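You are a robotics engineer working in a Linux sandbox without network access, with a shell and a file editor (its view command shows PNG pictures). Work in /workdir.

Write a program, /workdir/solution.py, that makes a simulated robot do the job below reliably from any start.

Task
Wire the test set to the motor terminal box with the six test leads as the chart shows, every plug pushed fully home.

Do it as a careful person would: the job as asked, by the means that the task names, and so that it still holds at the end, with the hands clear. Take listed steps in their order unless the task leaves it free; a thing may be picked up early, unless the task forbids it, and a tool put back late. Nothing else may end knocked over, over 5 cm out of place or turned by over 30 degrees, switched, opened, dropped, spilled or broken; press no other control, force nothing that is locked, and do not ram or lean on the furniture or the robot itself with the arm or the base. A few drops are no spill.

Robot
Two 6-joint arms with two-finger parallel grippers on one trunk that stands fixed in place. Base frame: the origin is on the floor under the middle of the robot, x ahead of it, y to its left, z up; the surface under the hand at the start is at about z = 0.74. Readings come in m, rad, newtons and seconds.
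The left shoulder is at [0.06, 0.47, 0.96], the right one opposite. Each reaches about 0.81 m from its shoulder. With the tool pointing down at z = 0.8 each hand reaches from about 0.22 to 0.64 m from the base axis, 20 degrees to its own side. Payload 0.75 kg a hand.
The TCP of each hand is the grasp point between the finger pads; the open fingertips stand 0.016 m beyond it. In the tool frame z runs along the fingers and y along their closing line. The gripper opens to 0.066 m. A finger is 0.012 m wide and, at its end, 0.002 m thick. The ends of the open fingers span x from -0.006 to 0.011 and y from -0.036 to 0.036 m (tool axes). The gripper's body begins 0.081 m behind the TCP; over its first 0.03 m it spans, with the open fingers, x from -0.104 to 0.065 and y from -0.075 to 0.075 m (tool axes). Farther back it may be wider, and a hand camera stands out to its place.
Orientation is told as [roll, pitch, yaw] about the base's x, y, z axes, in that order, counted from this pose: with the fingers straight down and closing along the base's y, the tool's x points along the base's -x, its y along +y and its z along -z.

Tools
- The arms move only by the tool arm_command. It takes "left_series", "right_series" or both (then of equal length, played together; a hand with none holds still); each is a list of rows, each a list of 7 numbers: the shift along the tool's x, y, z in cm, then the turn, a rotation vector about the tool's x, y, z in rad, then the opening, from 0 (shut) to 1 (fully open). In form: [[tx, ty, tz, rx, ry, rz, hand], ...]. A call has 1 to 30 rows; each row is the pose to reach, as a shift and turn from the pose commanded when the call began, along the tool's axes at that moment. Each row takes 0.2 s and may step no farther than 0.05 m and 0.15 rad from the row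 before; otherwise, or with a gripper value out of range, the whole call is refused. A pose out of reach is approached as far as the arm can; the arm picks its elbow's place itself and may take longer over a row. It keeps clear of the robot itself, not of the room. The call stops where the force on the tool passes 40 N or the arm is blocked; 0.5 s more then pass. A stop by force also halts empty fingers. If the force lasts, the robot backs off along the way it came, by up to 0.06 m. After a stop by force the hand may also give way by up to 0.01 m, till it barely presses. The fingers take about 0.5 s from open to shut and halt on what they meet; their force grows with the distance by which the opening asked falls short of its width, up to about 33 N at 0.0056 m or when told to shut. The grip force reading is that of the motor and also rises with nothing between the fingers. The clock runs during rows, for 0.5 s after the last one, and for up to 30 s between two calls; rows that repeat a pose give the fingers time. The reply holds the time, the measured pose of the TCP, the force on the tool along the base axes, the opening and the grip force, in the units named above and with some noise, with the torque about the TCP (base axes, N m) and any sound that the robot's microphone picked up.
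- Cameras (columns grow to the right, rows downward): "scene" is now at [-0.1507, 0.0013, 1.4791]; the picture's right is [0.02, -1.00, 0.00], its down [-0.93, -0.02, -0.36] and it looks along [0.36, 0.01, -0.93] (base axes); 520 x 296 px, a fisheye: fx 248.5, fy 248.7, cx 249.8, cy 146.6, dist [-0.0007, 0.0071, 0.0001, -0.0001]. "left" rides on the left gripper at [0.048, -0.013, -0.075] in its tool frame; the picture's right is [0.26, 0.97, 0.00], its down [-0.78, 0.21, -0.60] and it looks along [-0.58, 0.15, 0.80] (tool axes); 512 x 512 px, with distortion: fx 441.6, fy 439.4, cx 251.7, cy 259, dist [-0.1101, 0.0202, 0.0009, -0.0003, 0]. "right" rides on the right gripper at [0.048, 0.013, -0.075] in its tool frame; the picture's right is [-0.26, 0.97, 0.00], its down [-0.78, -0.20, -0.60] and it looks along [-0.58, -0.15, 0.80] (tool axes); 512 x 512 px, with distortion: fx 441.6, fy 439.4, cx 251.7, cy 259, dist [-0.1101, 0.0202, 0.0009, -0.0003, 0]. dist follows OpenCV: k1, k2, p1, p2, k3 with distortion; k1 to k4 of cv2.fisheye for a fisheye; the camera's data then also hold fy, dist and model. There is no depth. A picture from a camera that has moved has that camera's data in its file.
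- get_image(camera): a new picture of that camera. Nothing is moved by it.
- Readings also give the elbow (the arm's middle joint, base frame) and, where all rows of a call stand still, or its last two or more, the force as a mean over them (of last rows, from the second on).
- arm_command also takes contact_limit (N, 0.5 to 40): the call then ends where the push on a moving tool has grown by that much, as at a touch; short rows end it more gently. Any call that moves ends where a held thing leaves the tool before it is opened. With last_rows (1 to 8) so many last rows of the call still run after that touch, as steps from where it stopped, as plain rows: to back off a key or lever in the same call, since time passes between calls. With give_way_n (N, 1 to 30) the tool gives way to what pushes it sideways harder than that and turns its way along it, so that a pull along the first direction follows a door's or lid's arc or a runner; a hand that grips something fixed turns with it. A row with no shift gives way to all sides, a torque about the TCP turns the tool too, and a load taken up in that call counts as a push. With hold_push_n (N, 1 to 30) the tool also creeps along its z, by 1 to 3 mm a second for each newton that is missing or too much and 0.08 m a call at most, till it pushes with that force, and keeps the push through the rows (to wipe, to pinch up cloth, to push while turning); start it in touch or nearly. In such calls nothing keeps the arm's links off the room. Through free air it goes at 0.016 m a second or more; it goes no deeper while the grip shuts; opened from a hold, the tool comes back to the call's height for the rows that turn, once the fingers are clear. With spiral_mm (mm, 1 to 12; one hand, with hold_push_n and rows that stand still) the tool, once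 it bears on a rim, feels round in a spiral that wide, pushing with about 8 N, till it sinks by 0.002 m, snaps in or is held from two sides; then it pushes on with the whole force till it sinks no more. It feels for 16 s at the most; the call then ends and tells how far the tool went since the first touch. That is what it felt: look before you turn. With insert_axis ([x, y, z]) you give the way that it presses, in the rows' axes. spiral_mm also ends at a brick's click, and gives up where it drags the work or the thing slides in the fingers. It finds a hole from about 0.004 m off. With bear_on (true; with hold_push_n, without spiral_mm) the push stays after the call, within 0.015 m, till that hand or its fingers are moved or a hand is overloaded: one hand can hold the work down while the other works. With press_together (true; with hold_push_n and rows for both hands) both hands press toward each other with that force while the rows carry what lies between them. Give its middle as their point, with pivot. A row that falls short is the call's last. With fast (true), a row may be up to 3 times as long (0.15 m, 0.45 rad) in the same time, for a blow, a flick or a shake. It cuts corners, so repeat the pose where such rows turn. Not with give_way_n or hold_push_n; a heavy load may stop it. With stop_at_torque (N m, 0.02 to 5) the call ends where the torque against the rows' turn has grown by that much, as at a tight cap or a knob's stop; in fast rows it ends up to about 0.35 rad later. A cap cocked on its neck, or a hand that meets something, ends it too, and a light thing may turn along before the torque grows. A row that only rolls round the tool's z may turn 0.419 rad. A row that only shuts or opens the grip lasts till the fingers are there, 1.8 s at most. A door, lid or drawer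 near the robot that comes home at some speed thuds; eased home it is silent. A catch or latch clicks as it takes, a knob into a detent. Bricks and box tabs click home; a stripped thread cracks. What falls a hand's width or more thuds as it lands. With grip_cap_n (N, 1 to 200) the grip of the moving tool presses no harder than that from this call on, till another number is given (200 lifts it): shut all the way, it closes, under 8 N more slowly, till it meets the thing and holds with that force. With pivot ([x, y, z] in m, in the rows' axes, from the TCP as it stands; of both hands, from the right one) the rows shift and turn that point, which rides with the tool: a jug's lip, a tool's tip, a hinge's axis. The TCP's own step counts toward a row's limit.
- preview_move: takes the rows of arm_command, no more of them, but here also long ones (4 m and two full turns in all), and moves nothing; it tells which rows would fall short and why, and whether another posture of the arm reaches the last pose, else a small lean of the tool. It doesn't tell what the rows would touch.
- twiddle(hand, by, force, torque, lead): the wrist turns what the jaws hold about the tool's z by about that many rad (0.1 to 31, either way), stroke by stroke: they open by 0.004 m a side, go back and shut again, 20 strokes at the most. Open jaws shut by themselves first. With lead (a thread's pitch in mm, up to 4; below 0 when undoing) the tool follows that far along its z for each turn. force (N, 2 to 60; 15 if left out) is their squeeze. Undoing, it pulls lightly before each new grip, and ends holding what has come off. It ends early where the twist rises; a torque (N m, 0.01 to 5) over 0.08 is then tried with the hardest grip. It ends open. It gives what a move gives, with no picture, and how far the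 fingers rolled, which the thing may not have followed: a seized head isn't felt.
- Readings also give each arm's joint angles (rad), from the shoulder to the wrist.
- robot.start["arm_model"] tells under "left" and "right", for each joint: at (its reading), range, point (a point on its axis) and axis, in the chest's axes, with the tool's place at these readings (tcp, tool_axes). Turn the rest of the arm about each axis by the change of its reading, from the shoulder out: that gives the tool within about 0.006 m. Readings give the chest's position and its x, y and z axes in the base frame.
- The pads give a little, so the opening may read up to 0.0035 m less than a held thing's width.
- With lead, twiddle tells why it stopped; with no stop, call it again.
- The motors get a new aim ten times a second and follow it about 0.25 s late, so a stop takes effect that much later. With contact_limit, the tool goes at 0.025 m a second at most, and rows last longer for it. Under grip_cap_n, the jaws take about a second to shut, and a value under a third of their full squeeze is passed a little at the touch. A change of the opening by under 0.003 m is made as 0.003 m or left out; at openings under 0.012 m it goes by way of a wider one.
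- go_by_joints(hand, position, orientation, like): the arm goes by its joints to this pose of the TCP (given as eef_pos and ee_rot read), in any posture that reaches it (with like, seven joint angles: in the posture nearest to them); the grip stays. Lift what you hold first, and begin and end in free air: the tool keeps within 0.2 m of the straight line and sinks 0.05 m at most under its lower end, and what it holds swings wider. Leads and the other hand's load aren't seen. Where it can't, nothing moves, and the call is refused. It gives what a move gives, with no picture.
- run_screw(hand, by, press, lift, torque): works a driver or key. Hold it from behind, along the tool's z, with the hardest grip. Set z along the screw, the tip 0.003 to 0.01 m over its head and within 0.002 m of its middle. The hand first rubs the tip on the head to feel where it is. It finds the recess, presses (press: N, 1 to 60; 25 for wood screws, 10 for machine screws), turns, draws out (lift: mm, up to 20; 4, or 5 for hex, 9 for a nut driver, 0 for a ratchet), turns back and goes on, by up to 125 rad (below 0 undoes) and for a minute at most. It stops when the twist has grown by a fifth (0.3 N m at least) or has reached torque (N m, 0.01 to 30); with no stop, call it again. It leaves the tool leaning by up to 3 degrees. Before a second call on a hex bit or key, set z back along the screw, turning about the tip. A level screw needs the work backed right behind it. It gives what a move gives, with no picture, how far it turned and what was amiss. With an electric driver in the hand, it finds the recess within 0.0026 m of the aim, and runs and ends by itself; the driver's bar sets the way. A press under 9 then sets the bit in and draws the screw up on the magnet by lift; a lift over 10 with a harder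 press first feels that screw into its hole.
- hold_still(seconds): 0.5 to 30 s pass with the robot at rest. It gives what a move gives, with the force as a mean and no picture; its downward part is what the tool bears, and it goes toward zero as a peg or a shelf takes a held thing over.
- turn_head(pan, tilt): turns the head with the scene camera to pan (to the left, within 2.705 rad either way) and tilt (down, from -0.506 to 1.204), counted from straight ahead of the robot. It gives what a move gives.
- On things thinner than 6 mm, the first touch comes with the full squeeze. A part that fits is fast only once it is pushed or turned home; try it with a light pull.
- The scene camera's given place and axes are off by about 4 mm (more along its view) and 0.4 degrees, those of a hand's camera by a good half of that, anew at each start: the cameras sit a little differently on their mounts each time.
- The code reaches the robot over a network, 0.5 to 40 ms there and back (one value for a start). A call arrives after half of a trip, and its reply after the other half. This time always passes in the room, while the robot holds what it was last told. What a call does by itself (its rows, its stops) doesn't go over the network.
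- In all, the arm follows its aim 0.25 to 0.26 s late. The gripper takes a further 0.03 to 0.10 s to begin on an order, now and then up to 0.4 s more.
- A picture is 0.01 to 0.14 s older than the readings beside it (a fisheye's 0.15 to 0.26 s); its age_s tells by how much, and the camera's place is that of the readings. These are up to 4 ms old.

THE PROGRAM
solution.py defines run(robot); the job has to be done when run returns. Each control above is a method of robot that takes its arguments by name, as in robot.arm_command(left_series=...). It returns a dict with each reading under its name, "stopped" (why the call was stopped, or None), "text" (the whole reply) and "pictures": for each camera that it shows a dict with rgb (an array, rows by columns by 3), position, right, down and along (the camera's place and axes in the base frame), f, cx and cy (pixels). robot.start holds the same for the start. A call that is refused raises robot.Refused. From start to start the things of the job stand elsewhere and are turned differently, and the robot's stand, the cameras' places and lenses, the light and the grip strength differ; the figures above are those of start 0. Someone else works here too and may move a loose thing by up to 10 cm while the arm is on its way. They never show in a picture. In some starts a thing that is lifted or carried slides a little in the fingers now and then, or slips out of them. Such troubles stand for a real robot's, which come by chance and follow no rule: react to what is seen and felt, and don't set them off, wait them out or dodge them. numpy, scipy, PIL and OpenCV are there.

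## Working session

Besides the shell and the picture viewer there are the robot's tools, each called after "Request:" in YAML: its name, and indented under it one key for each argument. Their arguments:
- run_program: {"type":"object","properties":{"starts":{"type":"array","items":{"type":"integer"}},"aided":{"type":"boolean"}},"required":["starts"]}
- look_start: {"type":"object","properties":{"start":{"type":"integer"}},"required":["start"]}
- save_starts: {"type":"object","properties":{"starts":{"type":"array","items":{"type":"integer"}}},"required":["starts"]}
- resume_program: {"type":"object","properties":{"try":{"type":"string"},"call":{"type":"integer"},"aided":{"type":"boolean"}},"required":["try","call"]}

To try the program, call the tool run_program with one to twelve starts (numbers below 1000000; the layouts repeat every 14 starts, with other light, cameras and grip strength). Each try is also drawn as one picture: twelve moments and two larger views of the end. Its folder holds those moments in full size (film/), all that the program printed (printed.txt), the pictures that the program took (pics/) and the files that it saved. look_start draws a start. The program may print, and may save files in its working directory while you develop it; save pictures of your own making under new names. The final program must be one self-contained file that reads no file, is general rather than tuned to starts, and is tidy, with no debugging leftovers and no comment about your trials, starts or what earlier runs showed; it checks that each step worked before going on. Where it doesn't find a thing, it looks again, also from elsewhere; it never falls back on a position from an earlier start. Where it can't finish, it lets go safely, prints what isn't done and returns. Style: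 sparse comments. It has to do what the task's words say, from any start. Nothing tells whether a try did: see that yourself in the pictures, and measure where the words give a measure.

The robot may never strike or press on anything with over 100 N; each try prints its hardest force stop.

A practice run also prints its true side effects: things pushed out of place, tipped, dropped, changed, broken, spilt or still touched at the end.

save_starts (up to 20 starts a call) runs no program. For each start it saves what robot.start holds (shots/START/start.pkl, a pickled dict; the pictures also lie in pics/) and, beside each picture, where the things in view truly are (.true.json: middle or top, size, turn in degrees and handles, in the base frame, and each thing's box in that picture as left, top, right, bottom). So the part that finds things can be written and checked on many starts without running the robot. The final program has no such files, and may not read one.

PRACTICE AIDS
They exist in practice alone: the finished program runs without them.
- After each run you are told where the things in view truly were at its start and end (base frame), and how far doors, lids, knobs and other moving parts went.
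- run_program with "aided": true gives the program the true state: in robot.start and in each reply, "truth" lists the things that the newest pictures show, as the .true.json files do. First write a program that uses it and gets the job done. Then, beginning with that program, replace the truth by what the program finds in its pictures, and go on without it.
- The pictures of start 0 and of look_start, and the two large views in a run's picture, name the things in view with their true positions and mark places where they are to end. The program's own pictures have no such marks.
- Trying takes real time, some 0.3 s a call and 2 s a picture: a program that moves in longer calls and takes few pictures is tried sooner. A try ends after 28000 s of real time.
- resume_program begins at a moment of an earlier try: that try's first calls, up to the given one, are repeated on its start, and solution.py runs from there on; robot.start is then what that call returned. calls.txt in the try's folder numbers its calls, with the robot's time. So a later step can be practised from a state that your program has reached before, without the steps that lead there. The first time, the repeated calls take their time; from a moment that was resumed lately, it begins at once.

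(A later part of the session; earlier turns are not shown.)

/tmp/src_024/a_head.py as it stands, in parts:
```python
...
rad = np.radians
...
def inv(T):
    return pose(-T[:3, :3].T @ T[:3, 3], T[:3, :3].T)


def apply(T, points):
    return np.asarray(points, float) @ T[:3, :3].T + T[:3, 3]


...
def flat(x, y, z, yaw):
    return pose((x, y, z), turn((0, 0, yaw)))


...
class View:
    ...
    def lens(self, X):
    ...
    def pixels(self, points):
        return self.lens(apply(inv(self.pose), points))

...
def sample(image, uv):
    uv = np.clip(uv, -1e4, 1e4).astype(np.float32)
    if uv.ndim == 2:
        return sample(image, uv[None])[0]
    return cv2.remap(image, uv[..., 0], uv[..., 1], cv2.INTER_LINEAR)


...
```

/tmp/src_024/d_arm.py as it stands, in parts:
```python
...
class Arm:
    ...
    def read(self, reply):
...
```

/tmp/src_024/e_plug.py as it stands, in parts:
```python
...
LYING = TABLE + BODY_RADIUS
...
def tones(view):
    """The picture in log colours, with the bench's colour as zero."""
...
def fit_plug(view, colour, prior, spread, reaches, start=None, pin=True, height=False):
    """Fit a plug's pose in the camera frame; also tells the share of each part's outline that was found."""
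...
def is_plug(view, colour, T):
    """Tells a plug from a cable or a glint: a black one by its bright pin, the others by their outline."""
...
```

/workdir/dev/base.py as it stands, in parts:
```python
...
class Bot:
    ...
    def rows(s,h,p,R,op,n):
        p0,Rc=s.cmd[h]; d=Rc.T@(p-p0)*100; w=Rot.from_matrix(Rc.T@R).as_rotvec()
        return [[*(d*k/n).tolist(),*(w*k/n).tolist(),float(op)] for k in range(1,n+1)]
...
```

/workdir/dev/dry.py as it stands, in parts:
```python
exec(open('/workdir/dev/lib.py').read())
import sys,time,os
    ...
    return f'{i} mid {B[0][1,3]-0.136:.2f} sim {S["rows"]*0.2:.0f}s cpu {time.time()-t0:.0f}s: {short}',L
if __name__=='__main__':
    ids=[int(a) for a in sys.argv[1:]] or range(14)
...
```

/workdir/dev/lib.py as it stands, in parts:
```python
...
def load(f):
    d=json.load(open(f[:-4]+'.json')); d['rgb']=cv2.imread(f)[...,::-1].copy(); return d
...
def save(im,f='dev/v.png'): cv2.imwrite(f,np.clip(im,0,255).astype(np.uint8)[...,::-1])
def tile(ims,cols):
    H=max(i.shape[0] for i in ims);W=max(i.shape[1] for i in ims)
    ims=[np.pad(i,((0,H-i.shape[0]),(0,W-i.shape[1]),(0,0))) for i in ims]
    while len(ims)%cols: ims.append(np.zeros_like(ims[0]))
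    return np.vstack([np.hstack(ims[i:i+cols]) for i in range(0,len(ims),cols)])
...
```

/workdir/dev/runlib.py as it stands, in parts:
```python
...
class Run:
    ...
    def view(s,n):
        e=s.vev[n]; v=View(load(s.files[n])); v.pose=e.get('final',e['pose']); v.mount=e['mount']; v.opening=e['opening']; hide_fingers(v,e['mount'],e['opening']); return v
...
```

View /workdir/runs/028_start203/film.png

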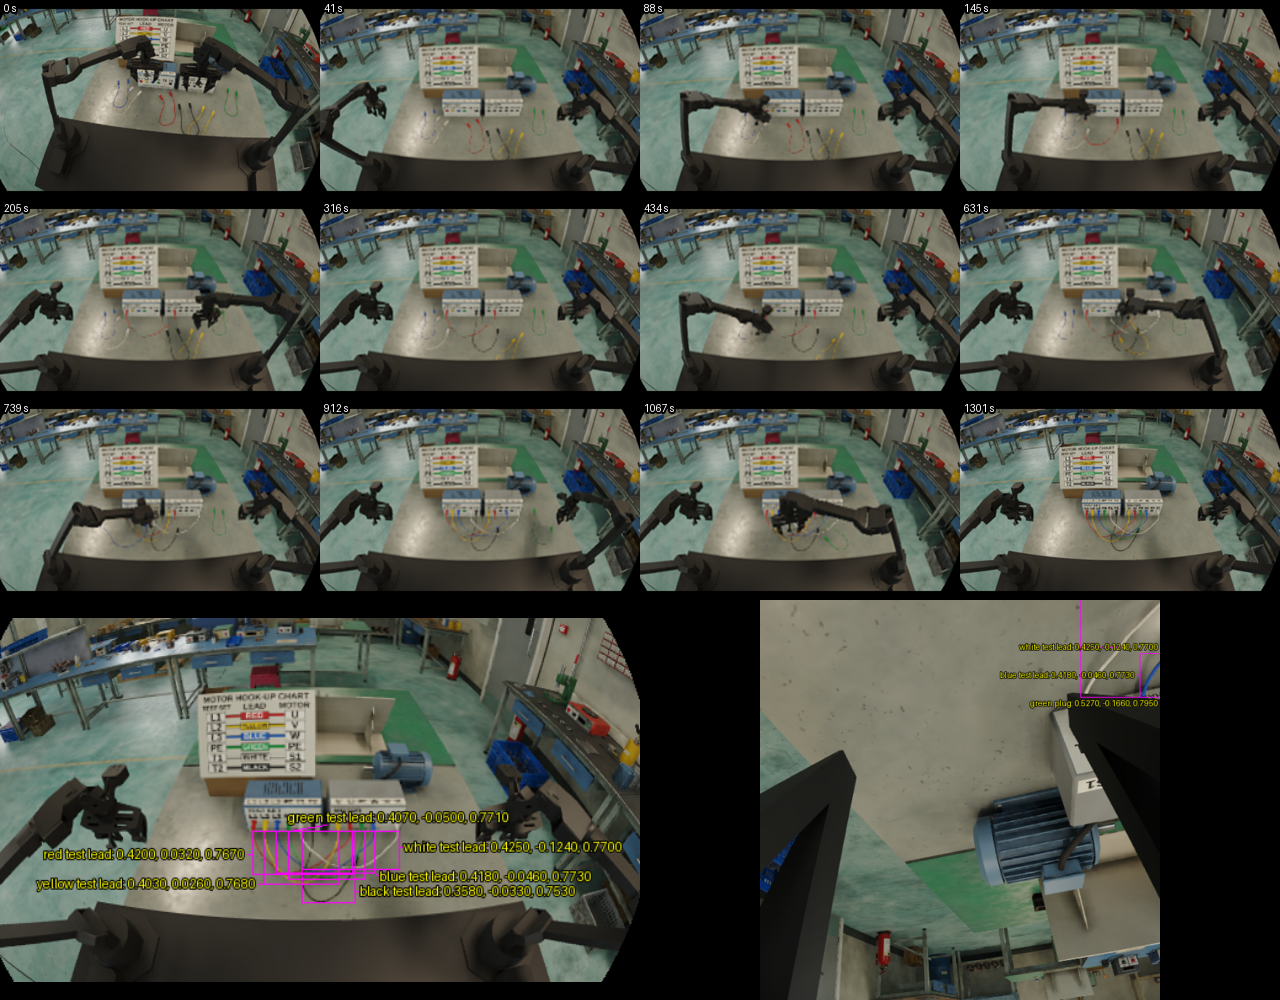

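```bash
cd /workdir && sed -n 502,530p runs/028_start203/log.txt | grep -v track | cut -c1-170; grep "plugs black" runs/028_start203/log.txt | cut -c1-110 | awk 'NR<16 || NR>44'; cat src/e_plug.py
```

```text
[218] == seated black (0, 5) True 0.01752
[219]   mv right [468.9 -14.6 847. ] q [0.95, 0.78, 1.18, -0.49, 0.84, 1.27] lag [ 1.5  4.4 26.6] F [ 7.9 10.  -2.5] op 0.0241 
[220]   mv right [452.5 -19.  872.8] q [0.97, 0.7, 1.23, -0.49, 0.88, 1.28] lag [ 3.8  4.5 22.2] F [-2.  -2.5 -2.6] op 0.0241 
[221]   mv right [ 359.2 -134.3  891. ] q [0.84, 0.42, 1.55, -0.01, 1.19, 0.58] lag [ 3.   1.8 17.2] F [ 5.3  6.7 -1.7] op 0.066 
[222] cand black [ 0.347  -0.122   0.7464] 164.3 0.6156
[222] cand black [ 0.417  -0.138   0.7464] -11.68 0.7711
[222] cand black [ 0.529  -0.096   0.7464] -98.73 0.609
[222] plugs black []
[223]   mv right [339.4 -94.8 954.4] q [0.93, 0.41, 1.35, -0.02, 1.4, 1.12] lag [2.3 4.2 9.6] F [-4.8 -7.  -1.4] op 0.066 
[224] cand black [0.383  0.018  0.7464] 167.1 0.6048
[224] cand black [ 0.417  -0.138   0.7464] -13.78 0.7538
[224] cand black [ 0.531  -0.278   0.7464] -97.5 0.6073
[224] plugs black []
[225]   mv right [ 354.2 -162.   919.9] q [0.81, 0.31, 1.63, -0.02, 1.21, 0.11] lag [ 1.5 -0.1 13.9] F [ 4.7  5.1 -1.2] op 0.066 
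[226] cand black [ 0.417  -0.138   0.7464] -7.703 0.8098
[226] cand black [ 0.519  -0.098   0.7464] 173.4 0.6278
[226] plugs black []
[227]   mv right [407.3   4.8 929.9] q [0.98, 0.83, 0.71, -0.13, 1.49, 0.73] lag [ 1.1  3.5 12.6] F [ -7.6 -11.6  -1.8] op 0.066 
[228] cand black [ 0.522  -0.096   0.7464] 167.7 0.6068
[228] cand black [ 0.554  -0.048   0.7464] 175.1 0.6102
[228] plugs black []
[229]   mv right [ 340.6 -197.3  945.3] q [0.77, 0.17, 1.74, -0.02, 1.24, 0.52] lag [-0.1  1.  12.7] F [5.3 5.7 0.1] op 0.066 
[230] cand black [ 0.416  -0.138   0.7464] -7.336 0.7846
[230] cand black [ 0.522  -0.098   0.7464] 179.1 0.6031
[28] plugs black []
[30] plugs black []
[32] plugs black []
[34] plugs black []
[37] plugs black [([400.0, -73.0], 13, 0.78), ([416.0, -139.0], 7, 0.77)]
[39] plugs black [([418.0, -139.0], 13, 0.79), ([400.0, -73.0], 13, 0.78)]
[41] plugs black [([418.0, -139.0], 13, 0.79), ([400.0, -73.0], 13, 0.78)]
[43] plugs black [([418.0, -139.0], 13, 0.79), ([400.0, -73.0], 13, 0.78)]
[168] plugs black [([403.0, -72.0], 14, 0.82)]
[170] plugs black [([403.0, -72.0], 14, 0.82), ([415.0, -136.0], -4, 0.72)]
[222] plugs black []
[224] plugs black []
[226] plugs black []
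[228] plugs black []
[230] plugs black []
# ---------------------------------------------------------------- plugs

HUES = {"red": (0.82, -0.43, -0.38), "yellow": (0.46, 0.36, -0.82), "green": (-0.69, 0.72, -0.03), "blue": (-0.63, -0.13, 0.77)}
COLOURS = [*HUES, "white", "black"]
LYING = TABLE + BODY_RADIUS


def lathe(*rings, square=0.0):
    """Corners of a solid along x; each ring is (x, radius), and `square` flattens its four sides."""
    angle = (np.arange(16) + 0.5) * np.pi / 8
    round_part = np.c_[np.cos(angle), np.sin(angle)]
    return np.vstack([np.c_[np.full(16, x), (r - square) * round_part / np.cos(np.pi / 16) + square * np.sign(round_part)] for x, r in rings])


BODY = lathe((-BODY_HALF, 0.0054), (0.001 - BODY_HALF, BODY_RADIUS), (BODY_HALF - 0.001, BODY_RADIUS), (BODY_HALF, 0.0054), square=0.00225)
PIN = lathe((BODY_HALF, PIN_RADIUS), (PIN_END - 0.0013, PIN_RADIUS), (PIN_END, 0.0009))
BOOT = lathe((-BODY_HALF, 0.00415), (BOOT_END, 0.0025))


def tones(view):
    """The picture in log colours, with the bench's colour as zero."""
    if not hasattr(view, "tones"):
        image = np.log(view.rgb + 10)
        uv = np.mgrid[8:image.shape[1]:16, 8:image.shape[0]:16].reshape(2, -1).T
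        rays = view.rays(uv) @ view.pose[:3, :3].T
        hits = view.pose[:3, 3] + rays * (TABLE - view.pose[2, 3]) / np.minimum(rays[:, 2:], -1e-3)
        free = sample(view.free, uv) > 0.5
        bench = free & (hits[:, 0] > 0.25) & (hits[:, 0] < 0.52)
        view.tones = image - np.median(sample(image, uv)[bench if bench.sum() > 40 else free], 0)
    return view.tones


def share_of(colour, image):
    """How much of this colour each of these tones has; the bench and other colours have none."""
    chroma = image - image.mean(-1, keepdims=True)
    strength = np.linalg.norm(chroma, axis=-1) + 1e-6
    if colour in HUES:
        return strength * np.exp(8 * (chroma @ np.float32(HUES[colour]) / strength - 1))
    return (image.mean(-1) * (1 if colour == "white" else -1)).clip(-0.4, 0.9) * np.exp(-(strength / 0.22) ** 2)


def likeness(view, colour):
    """A picture in which this colour is bright."""
    if colour in HUES:
        return (view.rgb - view.rgb.mean(2, keepdims=True)) @ np.float32(HUES[colour])
    return view.rgb.mean(2) * (1 if colour == "white" else -1)


def plug_outline(view, T):
    """Silhouette points of a plug, their normals, and their part: 0 body, 1 pin, 2 boot."""
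    solids = (BODY, PIN, BOOT)
    hulls = [cv2.convexHull(view.lens(apply(T, solid)).astype(np.float32)) for solid in solids]
    size = 0.001 * view.K[0, 0] / T[2, 3]
    kept = []
    for k, solid in enumerate(solids):
        points, normals = outline(view, T, solid, max(1.0, 0.6 * size))
        keep = np.array([all(cv2.pointPolygonTest(hull, tuple(uv), True) < -0.6 * size for j, hull in enumerate(hulls) if j != k)
                         for uv in view.lens(apply(T, points))])
        if solid is BOOT:
            keep &= points[:, 0] > BOOT_END + 0.001
        kept.append((points[keep], normals[keep], np.full(keep.sum(), k)))
    return [np.concatenate(column) for column in zip(*kept)]


def fit_plug(view, colour, prior, spread, reaches, start=None, pin=True, height=False):
    """Fit a plug's pose in the camera frame; also tells the share of each part's outline that was found."""
    T, image = prior if start is None else start, likeness(view, colour)
    if T[2, 3] < 0.04:
        return T, np.zeros(3), np.zeros(3)
    size, about = view.K[0, 0] / T[2, 3], prior
    if height:
        about, spread = inv(view.pose) @ flat(*(view.pose @ prior)[:3, 3], yaw_of(view.pose @ prior)), spread * (1, 1, 0.01, 1, 1, 1)
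    for reach in reaches:
        points, normals, part = plug_outline(view, T)
        if not pin:
            points, normals, part = (column[(part != 1) & (points[:, 0] < BODY_HALF - 0.002)] for column in (points, normals, part))
        uv, reach = view.lens(apply(T, points)), max(1.5, reach * size)
        found, strength = find_edges(view.free, image, uv, normals, reach, 1)
        metal = (part == 1) | (colour == "white" and reach < 0.0008 * size)
        if metal.any():
            found[metal], strength[metal] = find_edges(view.free, tones(view) * 100, uv[metal], normals[metal], min(reach, max(1.5, 0.002 * size)))
        keep = strength > 2.5
        if keep.sum() < 12:
            return T, np.zeros(3), np.zeros(3)
        T, miss = solve_pose(view, T, points[keep], found[keep], normals[keep], prior, spread, about, max(0.6, 0.00035 * size))
    shown = np.bincount(part, sample(view.free, uv) > 0.99, 3)
    hits = np.bincount(part[keep][miss < max(0.8, 0.0005 * size)], minlength=3)
    return T, hits / np.maximum(shown, 4), shown / np.maximum(np.bincount(part, minlength=3), 1)


def merit(fit):
    _, hits, shown = fit
    weights = np.array([0.6, 0.15, 0.25]) * (shown > 0.25)
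    return hits @ weights / max(weights.sum(), 0.6)


def rolled(T, angle):
    return T @ nudge([0, 0, 0, angle, 0, 0])


def best_fit(fits, enough, rate=merit):
    """The best of these fits; those after one that is good enough are never made."""
    best = None
    for fit in fits:
        if best is None or rate(fit) > rate(best) + 0.02:
            best = fit
        if rate(best) > enough:
            break
    return best


def bench_map(view, boxes, centre, size):
    """The bench seen from above at 1 mm a cell: tones, where they are valid, and each cell's place."""
    steps = np.arange(-size / 2, size / 2, 0.001)
    grid = np.stack(np.broadcast_arrays(centre[0] + steps[:, None], centre[1] + steps[None, :], LYING), -1)
    uv, eye = view.pixels(grid), view.pose[:3, 3]
    valid = (sample(view.free, uv) > 0.99) & (np.linalg.norm(grid - eye, axis=-1) < 3.2 * (eye[2] - LYING))
    valid &= (grid[..., 0] > 0.24) & (grid[..., 0] < 0.68) & ((grid - eye) @ view.pose[:3, 2] > 0.03)
    for box in boxes:
        foot = apply(inv(box), grid)
        valid &= (foot[..., 0] < 0) | (np.abs(foot[..., 1]) > BOX_HALF)
        corners = np.array(list(itertools.product((0, BOX_DEPTH), (-BOX_HALF, BOX_HALF), (-SOCKET_HEIGHT, BOX_HEIGHT - SOCKET_HEIGHT))))
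        start, end = apply(inv(box), eye), foot
        with np.errstate(divide="ignore", invalid="ignore"):
            near, far = (corners[0] - start) / (end - start), (corners[-1] - start) / (end - start)
        valid &= np.minimum(near, far).max(-1) > np.minimum(np.maximum(near, far).min(-1), 1)
    return sample(tones(view), uv), valid, grid


def plug_stamp(colour, yaw):
    """A lying plug from above at 2 mm a cell, the patch round it, and its body."""
    x, y = np.mgrid[-47:47, -47:47] + 0.5
    ahead, aside = x * np.cos(yaw) + y * np.sin(yaw), np.abs(y * np.cos(yaw) - x * np.sin(yaw))
    body = (np.abs(ahead) < 16.5) & (aside < 6.6)
    tail = (ahead < 0) & (aside < np.interp(ahead, (-28.5, -16), (2, 4.2)))
    pin = (ahead > 16.5) & (ahead < 33) & (aside < 1.8)
    layers = np.dstack([(body | tail) + pin * {"black": -0.6, "white": 0.7}.get(colour, 0), (np.abs(ahead) < 41) & (aside < 13), body])
    return cv2.resize(layers.astype(np.float32), (47, 47), interpolation=cv2.INTER_AREA).transpose(2, 0, 1)


def is_plug(view, colour, T):
    """Tells a plug from a cable or a glint: a black one by its bright pin, the others by their outline."""
    if colour == "black":
        strips = [apply(T, np.c_[np.linspace(0.02, 0.03, 8), np.full(8, aside / 1000), np.zeros(8)]) for aside in (-7, -2, -1, 0, 1, 2, 7)]
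        levels = [np.median(sample(tones(view), view.pixels(strip)).mean(1)) for strip in strips]
        return max(levels[1:-1]) > max(levels[0], levels[-1]) + 0.07
    hits = fit_plug(view, colour, inv(view.pose) @ T, np.array([0.002, 0.002, 0.002, 0.01, 0.03, 0.1]), (0.003, 0.0015, 0.001))[1]
    return hits[0] > 0.6 and hits[2] > 0.35


def find_plugs(view, boxes, centre, size, colour):
    """Plugs of this colour that lie on the bench in this picture, as (quality, pose), the best first."""
    image, valid, grid = bench_map(view, boxes, centre, size)
    fine, least = (share_of(colour, image) * valid).astype(np.float32), {"white": 0.08, "black": 0.25}.get(colour, 0.25)
    if cv2.erode(fine, np.ones((5, 5))).max() < least:
        return []
    shown, shares = (blur(layer.astype(np.float32), 0.8)[::2, ::2] for layer in (valid, fine))
    squares, yaws, scores = shares ** 2 / (shown + 1e-3), rad(np.arange(0, 360, 7.5)), []
    for yaw in yaws:
        stamp, patch, body = plug_stamp(colour, yaw)
        n, s, ss, m, mm, sm, core = (cv2.filter2D(layer, -1, kernel, borderType=cv2.BORDER_CONSTANT) for layer, kernel in (
            (shown, patch), (shown, patch * stamp), (shown, patch * stamp ** 2), (shares, patch), (squares, patch),
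            (shares, patch * stamp), (shown, body / body.sum())))
        n = n + 1e-3
        together, spread = sm - s * m / n, np.maximum(ss - s * s / n, 1)
        score = together / np.sqrt(spread * np.maximum(mm - m * m / n, 1e-3)) * (n / patch.sum()).clip(0, 1) ** 0.4
        scores.append(score * (together > least * spread) * (core > 0.9))
    scores, plugs = np.array(scores), []
    best = scores.max(0)
    for r, c in np.argwhere((best == cv2.dilate(best, np.ones((11, 11), np.uint8))) & (best > (0.66 if colour == "white" else 0.6))):
        k = scores[:, r, c].argmax()
        T = flat(*grid[2 * r, 2 * c], yaws[k] + yaws[1] * peak_offset(*scores[np.arange(k - 1, k + 2) % len(yaws), r, c]))
        dbg("cand", colour, T[:3, 3], np.degrees(yaw_of(T)), best[r, c])
        if is_plug(view, colour, T):
            plugs.append((float(best[r, c]), T))
    return sorted(plugs, key=lambda plug: -plug[0])


def refit_lying(view, boxes, colour, guess, least):
    """A closer fit of a lying plug; it is sought round about if it has moved."""
    def fits(near):
        starts = [(0, 0), (0, 5), (6, 0), (-6, 0), (-12, 0), (12, 0), (-8, 10)]
        for (ahead, up), roll in itertools.product(starts, (0, np.pi / 4)):
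            start = rolled(inv(view.pose) @ flat(*near[:2, 3], LYING + 0.001, yaw_of(near)) @ pose((ahead / 1000, 0, up / 1000)), roll)
            T = fit_plug(view, colour, start, np.array([0.006, 0.006, 0.006, 0.01, 0.03, 0.2]), (0.005, 0.002), height=True)[0]
            yield fit_plug(view, colour, T, np.array([0.002, 0.002, 0.002, 0.2, 0.05, 0.05]), (0.0015, 0.001, 0.0007))

    def rate(fit):
        height = (view.pose @ fit[0])[2, 3] - LYING
        return merit(fit) - (min(height, 0) / 0.012) ** 2 - (max(height, 0) / 0.04) ** 2

    best = best_fit(fits(guess), 0.88, rate)
    if rate(best) < 0.8:
        others = [T for _, T in find_plugs(view, boxes, guess[:2, 3], 0.24, colour)]
        for T in sorted(others, key=lambda T: np.linalg.norm(T[:2, 3] - guess[:2, 3]))[:1]:
            if rate(best) < 0.55 or np.linalg.norm(T[:2, 3] - guess[:2, 3]) < 0.03:
                best = max(best, best_fit(fits(T), 0.88, rate), key=rate)
    dbg("refit", *best[1:], rate(best))
    dbg_data("fit", T=best[0], colour=colour, guess=guess, what="lying")
    T = view.pose @ best[0]
    return shifted(T, (0, 0, max(0, LYING - 0.003 - T[2, 3]))) if rate(best) > least and best[2][0] > 0.4 else None


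def rear_edges(view, T):
    """Points and normals on the upper rims of the body's rear face and of the boot's two ends."""
    points, normals = [], []
    for ring in (BODY[16:32], BOOT[:16], BOOT[16:]):
        at, outward = outline(view, T, ring, 0.0006 * view.K[0, 0] / T[2, 3])
        ahead = view.lens(apply(T, at + (0.001, 0, 0))) - view.lens(apply(T, at))
        upper = (ahead * outward).sum(1) > 0
        points.append(at[upper])
        normals.append(outward[upper])
    return np.vstack(points), np.vstack(normals)


def edge_scores(view, slopes, T, shifts):
    """How well a plug's edges show at this pose, under each of these shifts along its own axes."""
    points, normals = (np.vstack(parts) for parts in zip(plug_outline(view, T)[:2], rear_edges(view, T)))
    uv = view.lens(apply(T, points + shifts[:, None]))
    slope, shown = sample(slopes, uv).reshape(*uv.shape, 2), sample(view.free, uv)
    across = np.abs((slope * normals[:, None]).sum(-1)).max(-1)
    along = np.abs((slope * normals[:, None, ::-1] * [1, -1]).sum(-1)).max(-1)
    clear = (across - along).clip(0)
    return ((clear / (clear + 0.015) - 0.3) * shown).mean(1) + 0.3


def fit_held(view, mount, opening, colour, held, fresh):
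    """The plug's pose in the tool frame, or None. It may have slid and tilted in the plane between the fingers."""
    view = copy.copy(view)
    hide_fingers(view, mount, opening, 2, [np.sign(mount[1, 3])])
    layers = (np.log(view.rgb.mean(2) + 15), likeness(view, colour) / 150)
    slopes = np.dstack([ndi.gaussian_filter(layer, 1.5, order=order) for layer in layers for order in ((0, 1), (1, 0))])
    plane = inv(upright(inv(held)))
    plane = inv(mount) @ shifted(plane @ flat(0, 0, 0, -np.arcsin(plane[1, 0] / np.sign(plane[1, 1]))), (0, -plane[1, 3], 0))
    corner = np.pi / 4 - np.arccos(min(1, (opening - 0.0074) / 0.0064))
    rolls = (corner, -corner, 0) if fresh and corner > 0.1 else (turn_of(inv(plane) @ inv(mount) @ held)[0],)
    shifts = np.array(list(itertools.product(np.arange(-10, 12.1, 1), [0], np.arange(-5, 7.1, 0.6)))) / 1000
    choices = []
    for pitch, roll in itertools.product(np.arange(-0.42, 0.43, 0.06), rolls):
        T = rolled(plane @ nudge([0, 0, 0, 0, pitch, 0]), roll)
        moves = shifts @ plane[:3, :3].T
        scores = edge_scores(view, slopes, T, moves @ T[:3, :3]) - 0.1 * pitch ** 2 - 200 * (shifts ** 2).sum(1)
        choices.append((scores.max(), shifted(T, moves[scores.argmax()])))
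    starts = [T for _, T in sorted(choices, key=lambda choice: -choice[0])[:3]]
    spread = np.array([0.001, 0.0003, 0.001, 0.03, 0.04, 0.02])
    fits = [fit_plug(view, colour, T, spread, (0.0007, 0.0005)) for T in starts]
    if colour != "white":
        fits += [fit_plug(view, colour, T, spread * (3, 1, 2, 1, 2, 1), (0.003, 0.0015, 0.0007, 0.0005)) for T in (*starts[:2], rolled(plane, rolls[0]))]
    if not fresh:
        fits.append(fit_plug(view, colour, inv(mount) @ held, spread / 20, (0.0005,)))
    rates = np.array([edge_scores(view, slopes, fit[0], np.zeros((1, 3)))[0] + (0.1 if colour == "white" else 0.4) * merit(fit) for fit in fits])
    rates[-1] += 0 if fresh else 0.035
    best = fits[rates.argmax()]
    dbg("held", gap(np.eye(4), inv(held) @ mount @ best[0]) * 1e3, *best[1:], rates.round(2).tolist())
    dbg_data("fit", T=best[0], colour=colour, prior=inv(mount) @ held, what="held", fresh=fresh)
    return mount @ best[0] if best[1][0] > 0.4 else None


def fouled(view, mount, colour, held):
    """Tells whether another lead's cable lies on the held plug, between the fingers."""
    top = np.array(list(itertools.product(np.linspace(-0.006, 0.012, 13), np.linspace(-0.004, 0.004, 9), [BODY_RADIUS + 0.0017])))
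    seen = sample(tones(view), view.lens(apply(inv(mount) @ inv(upright(inv(held))), top)))
    strange = [share_of(other, seen) > (0.8 if other == "black" else 0.25) for other in (*HUES, "black") if other != colour]
    dbg("fouled", np.any(strange, 0).mean())
    return np.any(strange, 0).mean() > 0.16


def seated_depth(view, colour, seat):
    """How deep the pin is in its socket, or None if no such plug shows there."""
    prior, spread = inv(view.pose) @ seat, np.array([0.005, 0.0003, 0.0003, 0.3, 0.02, 0.02])
    T, hits, shown = best_fit((fit_plug(view, colour, rolled(prior, roll), spread, (0.003, 0.0015, 0.001, 0.0007), rolled(prior @ pose((-out, 0, 0)), roll), False)
                               for out in (0, 0.004, 0.008) for roll in (0, np.pi / 4)), 0.8)
    dbg("seat", gap(np.eye(4), inv(prior) @ T) * 1e3, hits, shown)
    dbg_data("fit", T=T, colour=colour, prior=prior, what="seat")
    return HOME + (inv(prior) @ T)[0, 3] if hits[0] > 0.4 and shown[0] > 0.5 else None
```

```bash
cd /workdir && sed -n 276,445p src/g_job.py
```

```text
        misses = self.misses[colour]
        places = np.roll([0, -0.007, 0.003], -(misses // 2))
        return [(rad(lean), along) for along in places for lean in np.roll(leans, -2 * misses)]

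    def servers(self, colour, socket):
        """Arms and grips that serve a socket; first those that still do if the plug tilts a little."""
        ways = []
        for lean, along in self.grips(colour, (30, 24, 18, 35, 13)):
            for arm in sorted(self.arms, key=lambda arm: -arm.side * self.seat(socket)[1, 3]):
                if self.socket_roll(arm, socket, grip_on_bench(lean, along)) is not None:
                    tight = any(self.socket_roll(arm, socket, grip_on_bench(lean + tilt, along), False) is None for tilt in (0.08, -0.08))
                    ways.append((tight, arm, grip_on_bench(lean, along)))
        return [way[1:] for way in sorted(ways, key=lambda way: way[0])]

    def takers(self, colour, plug):
        """A few arms and grips that lift this plug at all: by its body or, where that keeps failing, by its tail."""
        leans = (22, 30, 10, 36, 0)
        body = self.grips(colour, leans)
        tail = [(rad(lean), along) for along in np.roll([-0.025, -0.038, -0.05], -(self.misses[colour] // 4)) for lean in leans]
        for places in (tail, body) if self.stuck(colour) else (body, tail):
            grips = (grip_on_bench(lean, along, backwards, rad(roll))
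                     for roll in (0, 15, -15, 28, -28) for backwards in (False, True) for lean, along in places)
            ways = ((arm, grip) for grip in grips for arm in sorted(self.arms, key=lambda arm: -arm.side * plug[1, 3]) if self.can_take(arm, plug, grip))
            ways = list(itertools.islice(ways, 8))
            if ways:
                return ways
        raise Impasse(f"the {colour} plug is out of reach")

    def stuck(self, colour):
        return self.misses[colour] % 4 == 3

    def lead_paths(self, coming=None):
        return [slung(*map(self.seat, self.chart[colour])) for colour in COLOURS if colour == coming or not self.open_sockets(colour)]

    def other_end(self, colour, plug):
        ends = [self.seat(socket) for socket in self.chart[colour] if socket in self.wired] or self.plugs(colour)
        return next((T for T in ends if T is not plug), None)

    def lay_elsewhere(self, colour, plug, goal, servers=(), coming=None):
        """Lay a plug on a free place near the goal, best one from which a server can take it."""
        takers, other, paths = self.takers(colour, plug), self.other_end(colour, plug), self.lead_paths(coming)
        clutter = clutter_map(self.inspect(goal, 0.3), self.boxes, goal, 0.4)
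        footprint, places = block((-0.035, 0.035), (-0.02, 0.02), (0, 0)), []
        for x, y, yaw in itertools.product(np.arange(0.33, 0.46, 0.02), goal[1] + np.arange(-0.12, 0.121, 0.015), rad([0, -20, 20, -40, 40, -60, 60, -90, 90])):
            T = flat(x, y, LYING, yaw)
            cost = 3 * clutter(apply(T, footprint)).mean() + 3 * abs(x - goal[0]) + 4 * abs(y - goal[1]) + 0.3 * yaw ** 2
            cost += sum(cover(T, path) for path in paths) + (np.linalg.norm(T[:2, 3] - plug[:2, 3]) < 0.025)
            if other is not None:
                cost += 12 * max(0, cable_needed(T, other) - CABLE + 0.02) + 0.2 * hairpin(T, other)
                cost += 10 * max(0, 0.04 - (y - other[1, 3]) * np.sign(plug[1, 3] - other[1, 3])) * (len(self.loose[colour]) > 1)
            places.append((cost, T))
        best = (np.inf, None)
        for cost, T in sorted(places, key=lambda place: place[0]):
            if cost > best[0]:
                break
            way = next((way for way in takers if self.can_take(way[0], T, way[1])), None)
            if way:
                rests = [T, T @ flat(0.012, 0.012, 0, 0.35), T @ flat(0.012, -0.012, 0, -0.35)] if servers else []
                cost += sum(0.25 for rest in rests if not any(self.can_take(arm, rest, grip) for arm, grip in servers[:4]))
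                best = min(best, (cost, (*way, T)), key=lambda choice: choice[0])
        if best[1] is None:
            raise Setback(f"no place to lay the {colour} plug")
        arm, grip, place = best[1]
        dbg("== lay", colour, arm.name, plug[:2, 3], round(np.degrees(yaw_of(plug))), "to", place[:2, 3], round(np.degrees(yaw_of(place))), best[0])
        self.pick(arm, colour, plug, grip)
        self.put_down(arm, place, grip)
        self.misses[colour] = 0

    def covered(self, colour):
        """The loose plugs of other leads that this lead would lie over."""
        path = slung(*map(self.seat, self.chart[colour]))
        return [(other, T) for other in COLOURS if other != colour for T in self.plugs(other) if cover(T, path) > 0]

    def make_way(self, colour):
        """Move aside what this lead would cover."""
        for other in [other for other, _ in self.covered(colour)]:
            for _ in range(3):
                try:
                    self.locate(other)
                    for plug in [T for name, T in self.covered(colour) if name == other][:1]:
                        self.lay_elsewhere(other, plug, (plug[0, 3] - 0.05, plug[1, 3]), coming=colour)
                    break
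                except Setback as setback:
                    self.recover(other, setback)
                    if isinstance(setback, Impasse):
                        break

    def advance(self, colour):
        """Bring one plug of this lead a step further. Its left end stays the left one, so that the cable gets no coil."""
        plugs, sockets = self.locate(colour), self.open_sockets(colour)
        across = [self.seat(socket)[1, 3] for socket in sockets]
        if len(plugs) == 2:
            faults = [max(0, side * (other[1, 3] - y) + 0.025) + max(0, cable_needed(self.seat(socket), other) - CABLE)
                      + 0.03 * (cover(other, slung(*map(self.seat, sockets))[len(SPINE) * k:][:len(SPINE)]) > 0)
                      for k, (side, other, socket, y) in enumerate(zip((1, -1), plugs[::-1], sockets, across))]
            ready = [k for k in np.argsort(faults) if faults[k] < 0.015 + 0.02 * self.moves[colour] ** 2]
            pairs = [(plugs[k], sockets[k]) for k in ready]
            leader = int(plugs[0][1, 3] + plugs[1][1, 3] > sum(across))
        else:
            pairs = [(plugs[0], min(sockets, key=lambda socket: abs(self.seat(socket)[1, 3] - plugs[0][1, 3])))]
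        for plug, socket in pairs:
            for arm, grip in self.servers(colour, socket):
                if not self.stuck(colour) and self.can_take(arm, plug, grip):
                    dbg("== direct", colour, arm.name, plug[:2, 3], round(np.degrees(yaw_of(plug))), socket)
                    self.pick(arm, colour, plug, grip)
                    return self.plug_in(arm, socket)
        plug, socket = pairs[0] if pairs else (plugs[leader], sockets[leader])
        y = np.clip(self.seat(socket)[1, 3], -0.02, 0.02)
        if not pairs:
            side, other = 1 - 2 * leader, plugs[1 - leader][1, 3]
            y = np.clip(side * max(side * y, side * across[1 - leader] + 0.05), other - 0.3, other + 0.3)
        for other in plugs:
            beside_box = other is not plug and other[0, 3] > 0.5
            if beside_box and not self.misses[colour] and cable_needed(flat(0.35, y, LYING, 0), other) > CABLE - 0.02:
                return self.lay_elsewhere(colour, other, (0.4, other[1, 3]))
        self.lay_elsewhere(colour, plug, (0.35, y), self.servers(colour, socket))
        self.moves[colour] += 1

    # ------------------------------------------------------------ taking and laying down

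    def line_up(self, arm, colour, plug, grip):
        """Bring the fingers close over a lying plug, following it if it has moved; tells the pose to take it in."""
        self.travel(arm, backed(level(plug) @ grip, 0.04), NARROW)
        for look in range(5):
            seen = refit_lying(self.look(arm), self.boxes, colour, plug, 0.65 if look else 0.5)
            if seen is None and not look and not self.misses[colour]:
                raise Setback(f"the {colour} plug is not where it was")
            moved, plug = (0, plug) if seen is None else (np.linalg.norm(seen[:2, 3] - plug[:2, 3]), seen)
            dbg("hover", plug[:3, 3] * 1e3, np.degrees(yaw_of(plug)), moved)
            tool = level(plug) @ grip
            off = (inv(tool) @ arm.tool)[:3, 3]
            if self.clearance(tool, NARROW) < 0 or moved > 0.01 and not self.can_take(arm, plug, grip, -0.1):
                raise Setback(f"the {colour} plug cannot be taken that way")
            if np.linalg.norm(off[:2]) < 0.003 and off[2] > -0.026:
                break
            if moved > 0.025:
                self.travel(arm, backed(tool, 0.04))
            else:
                arm.move(backed(tool, 0.018 if moved < 0.01 else 0.04), step=0.015)
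        return tool

    def pick(self, arm, colour, plug, grip):
        """After a miss the fingers come down a little aside, to get past a cable that lies close."""
        aside, by_tail = (0, 0.0035, -0.0035, 0)[self.misses[colour] % 4], apply(grip, PAD)[0] < -BODY_HALF
        tool = self.line_up(arm, colour, plug, pose((0, aside, 0)) @ grip)
        for sink in (0.002, 0.0055, 0.009):
            height = arm.tool[2, 3]
            arm.move(shifted(tool, (0, 0, -sink)), step=0.008, learn=False)
            dbg("landed", gap(tool, arm.tool)[:3] * 1e3)
            if arm.tool[2, 3] > min(height - 0.0015, tool[2, 3] - sink + 0.003):
                break
        if arm.tool[2, 3] > tool[2, 3] + 0.007:
            raise Setback(f"the fingers did not get down beside the {colour} plug")
        arm.creep(arm.tool, learn=False)
        arm.set_grip(0, 3)
        if not (SHUT if by_tail else 0.009) < arm.opening < 0.0142:
            arm.set_grip(NARROW)
            raise Setback(f"the fingers did not close on the {colour} plug alone")
        self.colour, self.held, self.origin = colour, inv(upright(grip)), level(tool @ inv(grip))
        self.loose[colour] = [known for known in self.loose[colour] if known[1] is not plug]
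        self.draw_out(arm, tool, 0 if by_tail else 0.025)
        if not by_tail and fouled(self.watch(arm, fresh=True), arm.mount, colour, self.held):
            raise Snag(f"another cable came up with the {colour} plug")

    def draw_out(self, arm, tool, distance):
        """Lift the plug just taken, first drawing its pin from under any cable."""
        low = backed(tool, 0.008)
        drawn = shifted(low, -distance * self.origin[:3, 0])
        if not self.usable(arm, drawn, arm.opening, min(0.01, self.clearance(low, arm.opening) - 0.002), 0.55):
            drawn = low
```

```bash
cd /workdir && cat > dev/t44.py <<'E'
exec(open('/workdir/dev/runlib.py').read())
R=Run('028_start203'); out=[]
for n,p,y in ((39,(0.418,-0.139),13),(170,(0.415,-0.136),-4),(222,(0.417,-0.138),-11),(224,(0.417,-0.138),-13),(226,(0.417,-0.138),-8),(230,(0.416,-0.138),-7)):
    v=R.view(n); T=flat(*p,LYING,rad(y))
    strips=[apply(T, np.c_[np.linspace(0.02, 0.03, 8), np.full(8, aside / 1000), np.zeros(8)]) for aside in (-7, -2, -1, 0, 1, 2, 7)]
    print(n,np.round([np.median(sample(tones(v), v.pixels(s)).mean(1)) for s in strips],2))
    im=cv2.resize(v.rgb,None,fx=3,fy=3,interpolation=cv2.INTER_CUBIC)
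    for s in (strips[0],strips[3],strips[6]):
        for u in (v.pixels(s)+0.5)*3: cv2.circle(im,tuple(u.round().astype(int).tolist()),1,(255,0,255),-1)
    x,y=(v.pixels(T[:3,3])*3).astype(int); h=220
    out.append(np.pad(im,((h,h),(h,h),(0,0)))[y:y+2*h,x:x+2*h][::-1,::-1])
save(tile(out,3))
E
python dev/t44.py
```

```text
39 [-0.19 -0.24  0.01  0.14 -0.08 -0.3  -0.08]
170 [-0.05 -0.11 -0.15  0.01  0.1  -0.22 -0.29]
222 [ 0.02 -0.11 -0.14 -0.01 -0.01 -0.26  0.04]
224 [-0.03 -0.14 -0.17 -0.13  0.01  0.01 -0.19]
226 [-0.   -0.11  0.09  0.16 -0.19 -0.22  0.06]
230 [-0.2  -0.08 -0.02 -0.14 -0.31 -0.32 -0.1 ]
```

View /workdir/dev/v.png

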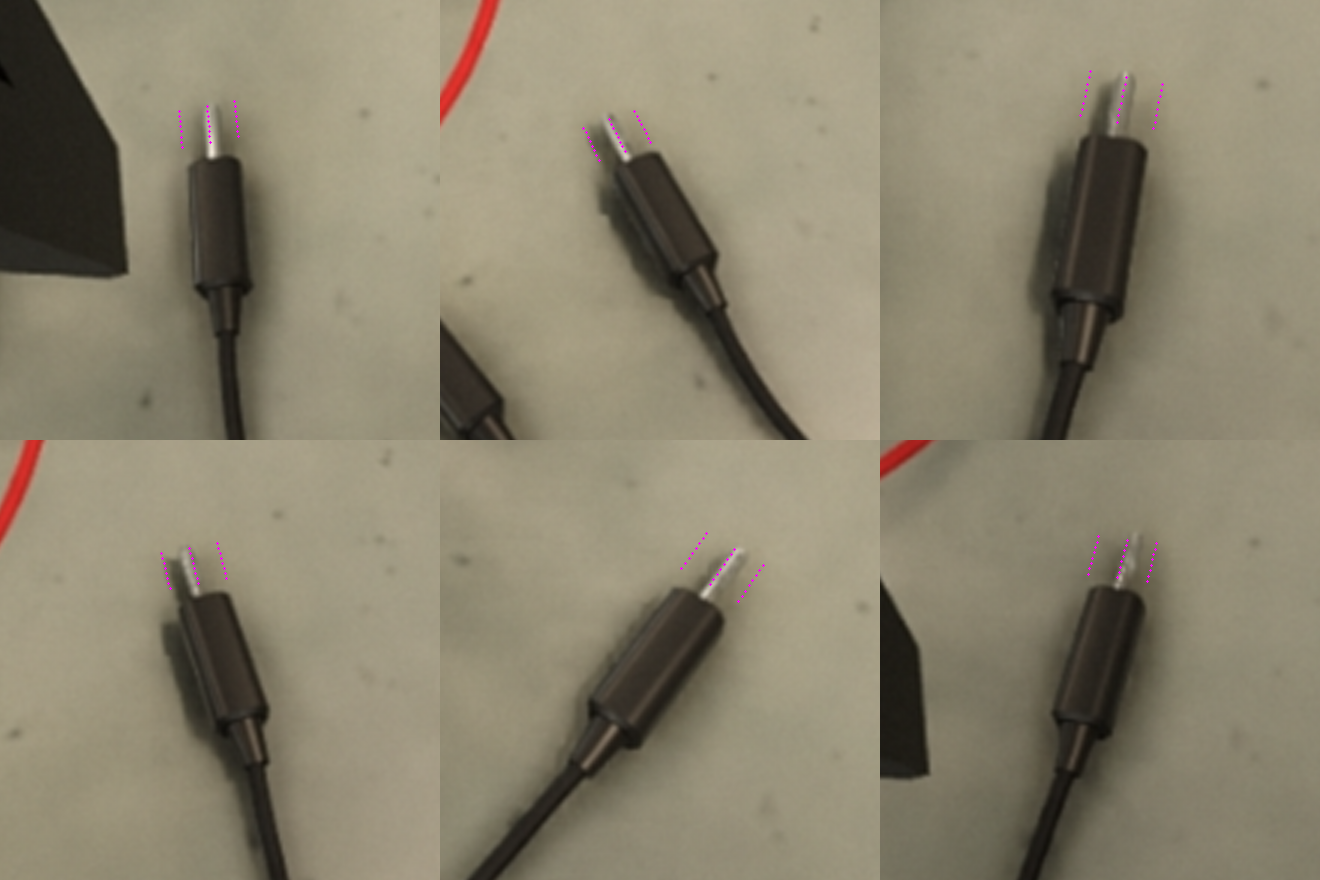

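```bash
cd /workdir && cat > dev/t45.py <<'E'
exec(open('/workdir/dev/runlib.py').read())
import re
from multiprocessing import Pool
cv2.setNumThreads(1)
def dbg(*a): pass
def one(d):
    R=Run(d[5:]); rows=[]
    for m in re.finditer(r'\[(\d+)\] cand black \[([^\]]*)\] (\S+) (\S+)',open(d+'/log.txt').read()):
        n=int(m[1]); p=np.array(m[2].split(),float); T=flat(*p[:2],LYING,rad(float(m[3])))
        if n not in R.vev: continue
        v=R.view(n); old=is_plug(v,'black',T)
        F,hits,shown=fit_plug(v,'black',inv(v.pose)@T,np.array([0.002,0.002,0.002,0.01,0.03,0.1]),(0.003,0.0015,0.001))
        g=np.stack(np.broadcast_arrays(np.arange(-45,46)[:,None]/1000,np.arange(-25,26)[None,:]/1000,0.),-1)
        rows.append(dict(run=d[5:],n=n,T=T,score=float(m[4]),old=old,hits=hits,shown=shown,F=F,
            tone=sample(tones(v),v.pixels(apply(T,g))),ftone=sample(tones(v),v.lens(apply(F,g))),rgb=sample(v.rgb,v.pixels(apply(T,g))).astype(np.uint8)))
    return rows
with Pool(2) as p: rows=sum(p.map(one,sorted(glob.glob('runs/01[458]_*')+glob.glob('runs/02[38]_*'))),[])
pickle.dump(rows,open('/tmp/black.pkl','wb'))
old=np.array([r['old'] for r in rows]); new=np.array([r['hits'][0]>0.6 and r['hits'][2]>0.35 for r in rows])
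print(len(rows),'both',(old&new).sum(),'old only',(old&~new).sum(),'outline only',(~old&new).sum(),'neither',(~old&~new).sum())
E
time python dev/t45.py
```

```text
1348 both 354 old only 97 outline only 69 neither 828
real	0m40.175s
user	1m8.907s
sys	0m1.433s
```

```bash
cd /workdir && cat > dev/t46.py <<'E'
exec(open('/workdir/dev/lib.py').read())
rows=pickle.load(open('/tmp/black.pkl','rb'))
old=np.array([r['old'] for r in rows]); new=np.array([r['hits'][0]>0.6 and r['hits'][2]>0.35 for r in rows]); sc=np.array([r['score'] for r in rows])
def cell(i):
    im=np.ascontiguousarray(rows[i]['rgb'][::-1,::-1]); im=np.pad(im,((0,11),(0,1),(0,0)))
    cv2.putText(im,f"{i} {int(sc[i]*100)}",(0,100),0,0.3,(255,255,0),1); return im
def sheet(idx,cols=28): return tile([cell(i) for i in idx],cols)
if __name__=='__main__':
    by=lambda m:[i for i in np.argsort(-sc) if m[i]]
    parts=[sheet(by(old&~new)),sheet(by(~old&new)),sheet(by(~old&~new)[:56]),sheet(by(old&new)[-28:])]
    save(np.vstack([np.pad(p,((0,10),(0,0),(0,0)),constant_values=255) for p in parts]))
E
python dev/t46.py
```

```text
(no output)
```

View /workdir/dev/v.png

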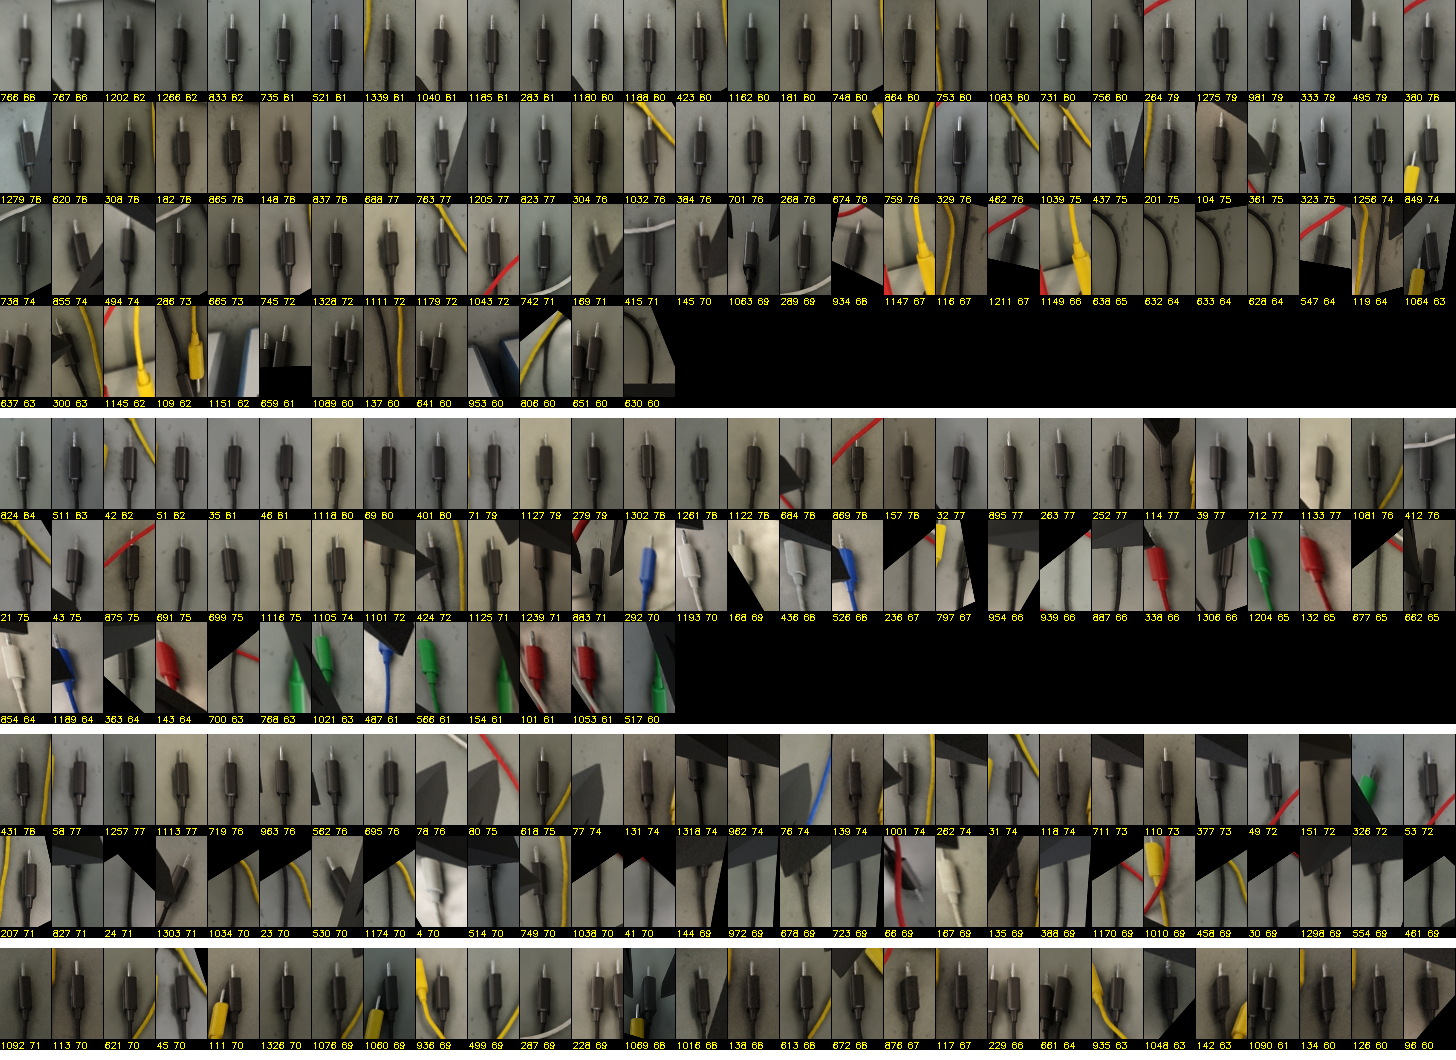

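```bash
cd /workdir && cat > dev/t47.py <<'E'
__name__='x'
exec(open('/workdir/dev/t46.py').read())
def feats(t):
    g=t.mean(2); ch=np.linalg.norm(t-g[...,None],axis=2)
    strip=lambda im,a,b:np.median(im[45+a:45+b+1],0)
    body,front,tail=strip(g,-11,11),strip(g,21,30),strip(g,-42,-30)
    wide=min(body[25+s-4:25+s+5].max() for s in (-2,-1,0,1,2))
    end=front[25-3:25+4].min()-wide
    thin=min(tail[25-16:25-3].max(),tail[25+4:25+17].max())-tail[25-7:25+8].min()
    chroma=strip(ch,-11,11)[25-4:25+5].max()
    pin=front[23:28].max()-max(front[25-6:25-1].min(),front[27:32].min())
    return wide,end,thin,chroma,pin
Fe=np.array([feats(r['tone']) for r in rows])
neg=[1147,116,1149,638,632,633,628,119,1145,109,1151,137,953,806,630,292,1193,168,436,526,236,797,939,887,338,1204,132,677,854,1189,143,700,768,1021,487,566,154,101,1053,517,78,80,77,76,326,24,1034,23,1174,4,1038,41,972,723,167,1170,1010,458,30,554,461]
pos=[i for i in range(len(rows)) if i not in neg and (old[i] or new[i] and sc[i]>0.71)]
print('pos',np.percentile(Fe[pos],[0,1,3,10,50,90,97,99,100],axis=0).T.round(2),sep='\n')
print('neg',np.percentile(Fe[neg],[0,1,3,10,50,90,97,99,100],axis=0).T.round(2),sep='\n')
ok=(Fe[:,1]>0.15)&(Fe[:,3]<0.25)&((Fe[:,2]>0.2)|(Fe[:,4]>0.15))&(Fe[:,0]<-0.15)
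P=np.zeros(len(rows),bool); P[pos]=1
by=lambda m:[i for i in np.argsort(-sc) if m[i]]
print((ok&P).sum(),(~ok&P).sum(),(ok&~P).sum())
parts=[sheet(by(P&~ok)[:56]),sheet(by(ok&~P)[:140]),sheet(by(~ok&~P)[:28])]
save(np.vstack([np.pad(p,((0,10),(0,0),(0,0)),constant_values=255) for p in parts]))
E
python dev/t47.py
```

```text
pos
[[-1.23 -1.09 -1.03 -0.97 -0.83 -0.58 -0.42 -0.35 -0.21]
 [-0.74 -0.21 -0.08  0.23  0.55  0.75  0.84  0.9   1.01]
 [ 0.    0.02  0.52  1.1   1.25  1.45  1.53  1.59  1.97]
 [ 0.02  0.03  0.03  0.04  0.05  0.08  0.09  0.09  0.11]
 [ 0.    0.    0.08  0.22  0.43  0.64  0.77  0.84  0.95]]
neg
[[-0.98 -0.97 -0.85 -0.72 -0.41 -0.16 -0.    0.09  0.1 ]
 [-1.64 -1.1  -0.72 -0.46  0.31  0.67  0.79  0.83  0.85]
 [ 0.    0.01  0.02  0.03  1.02  1.49  1.58  1.59  1.61]
 [ 0.01  0.02  0.02  0.03  0.05  0.87  0.96  0.96  0.96]
 [ 0.    0.    0.    0.    0.    0.13  0.24  0.31  0.31]]
443 33 532
```

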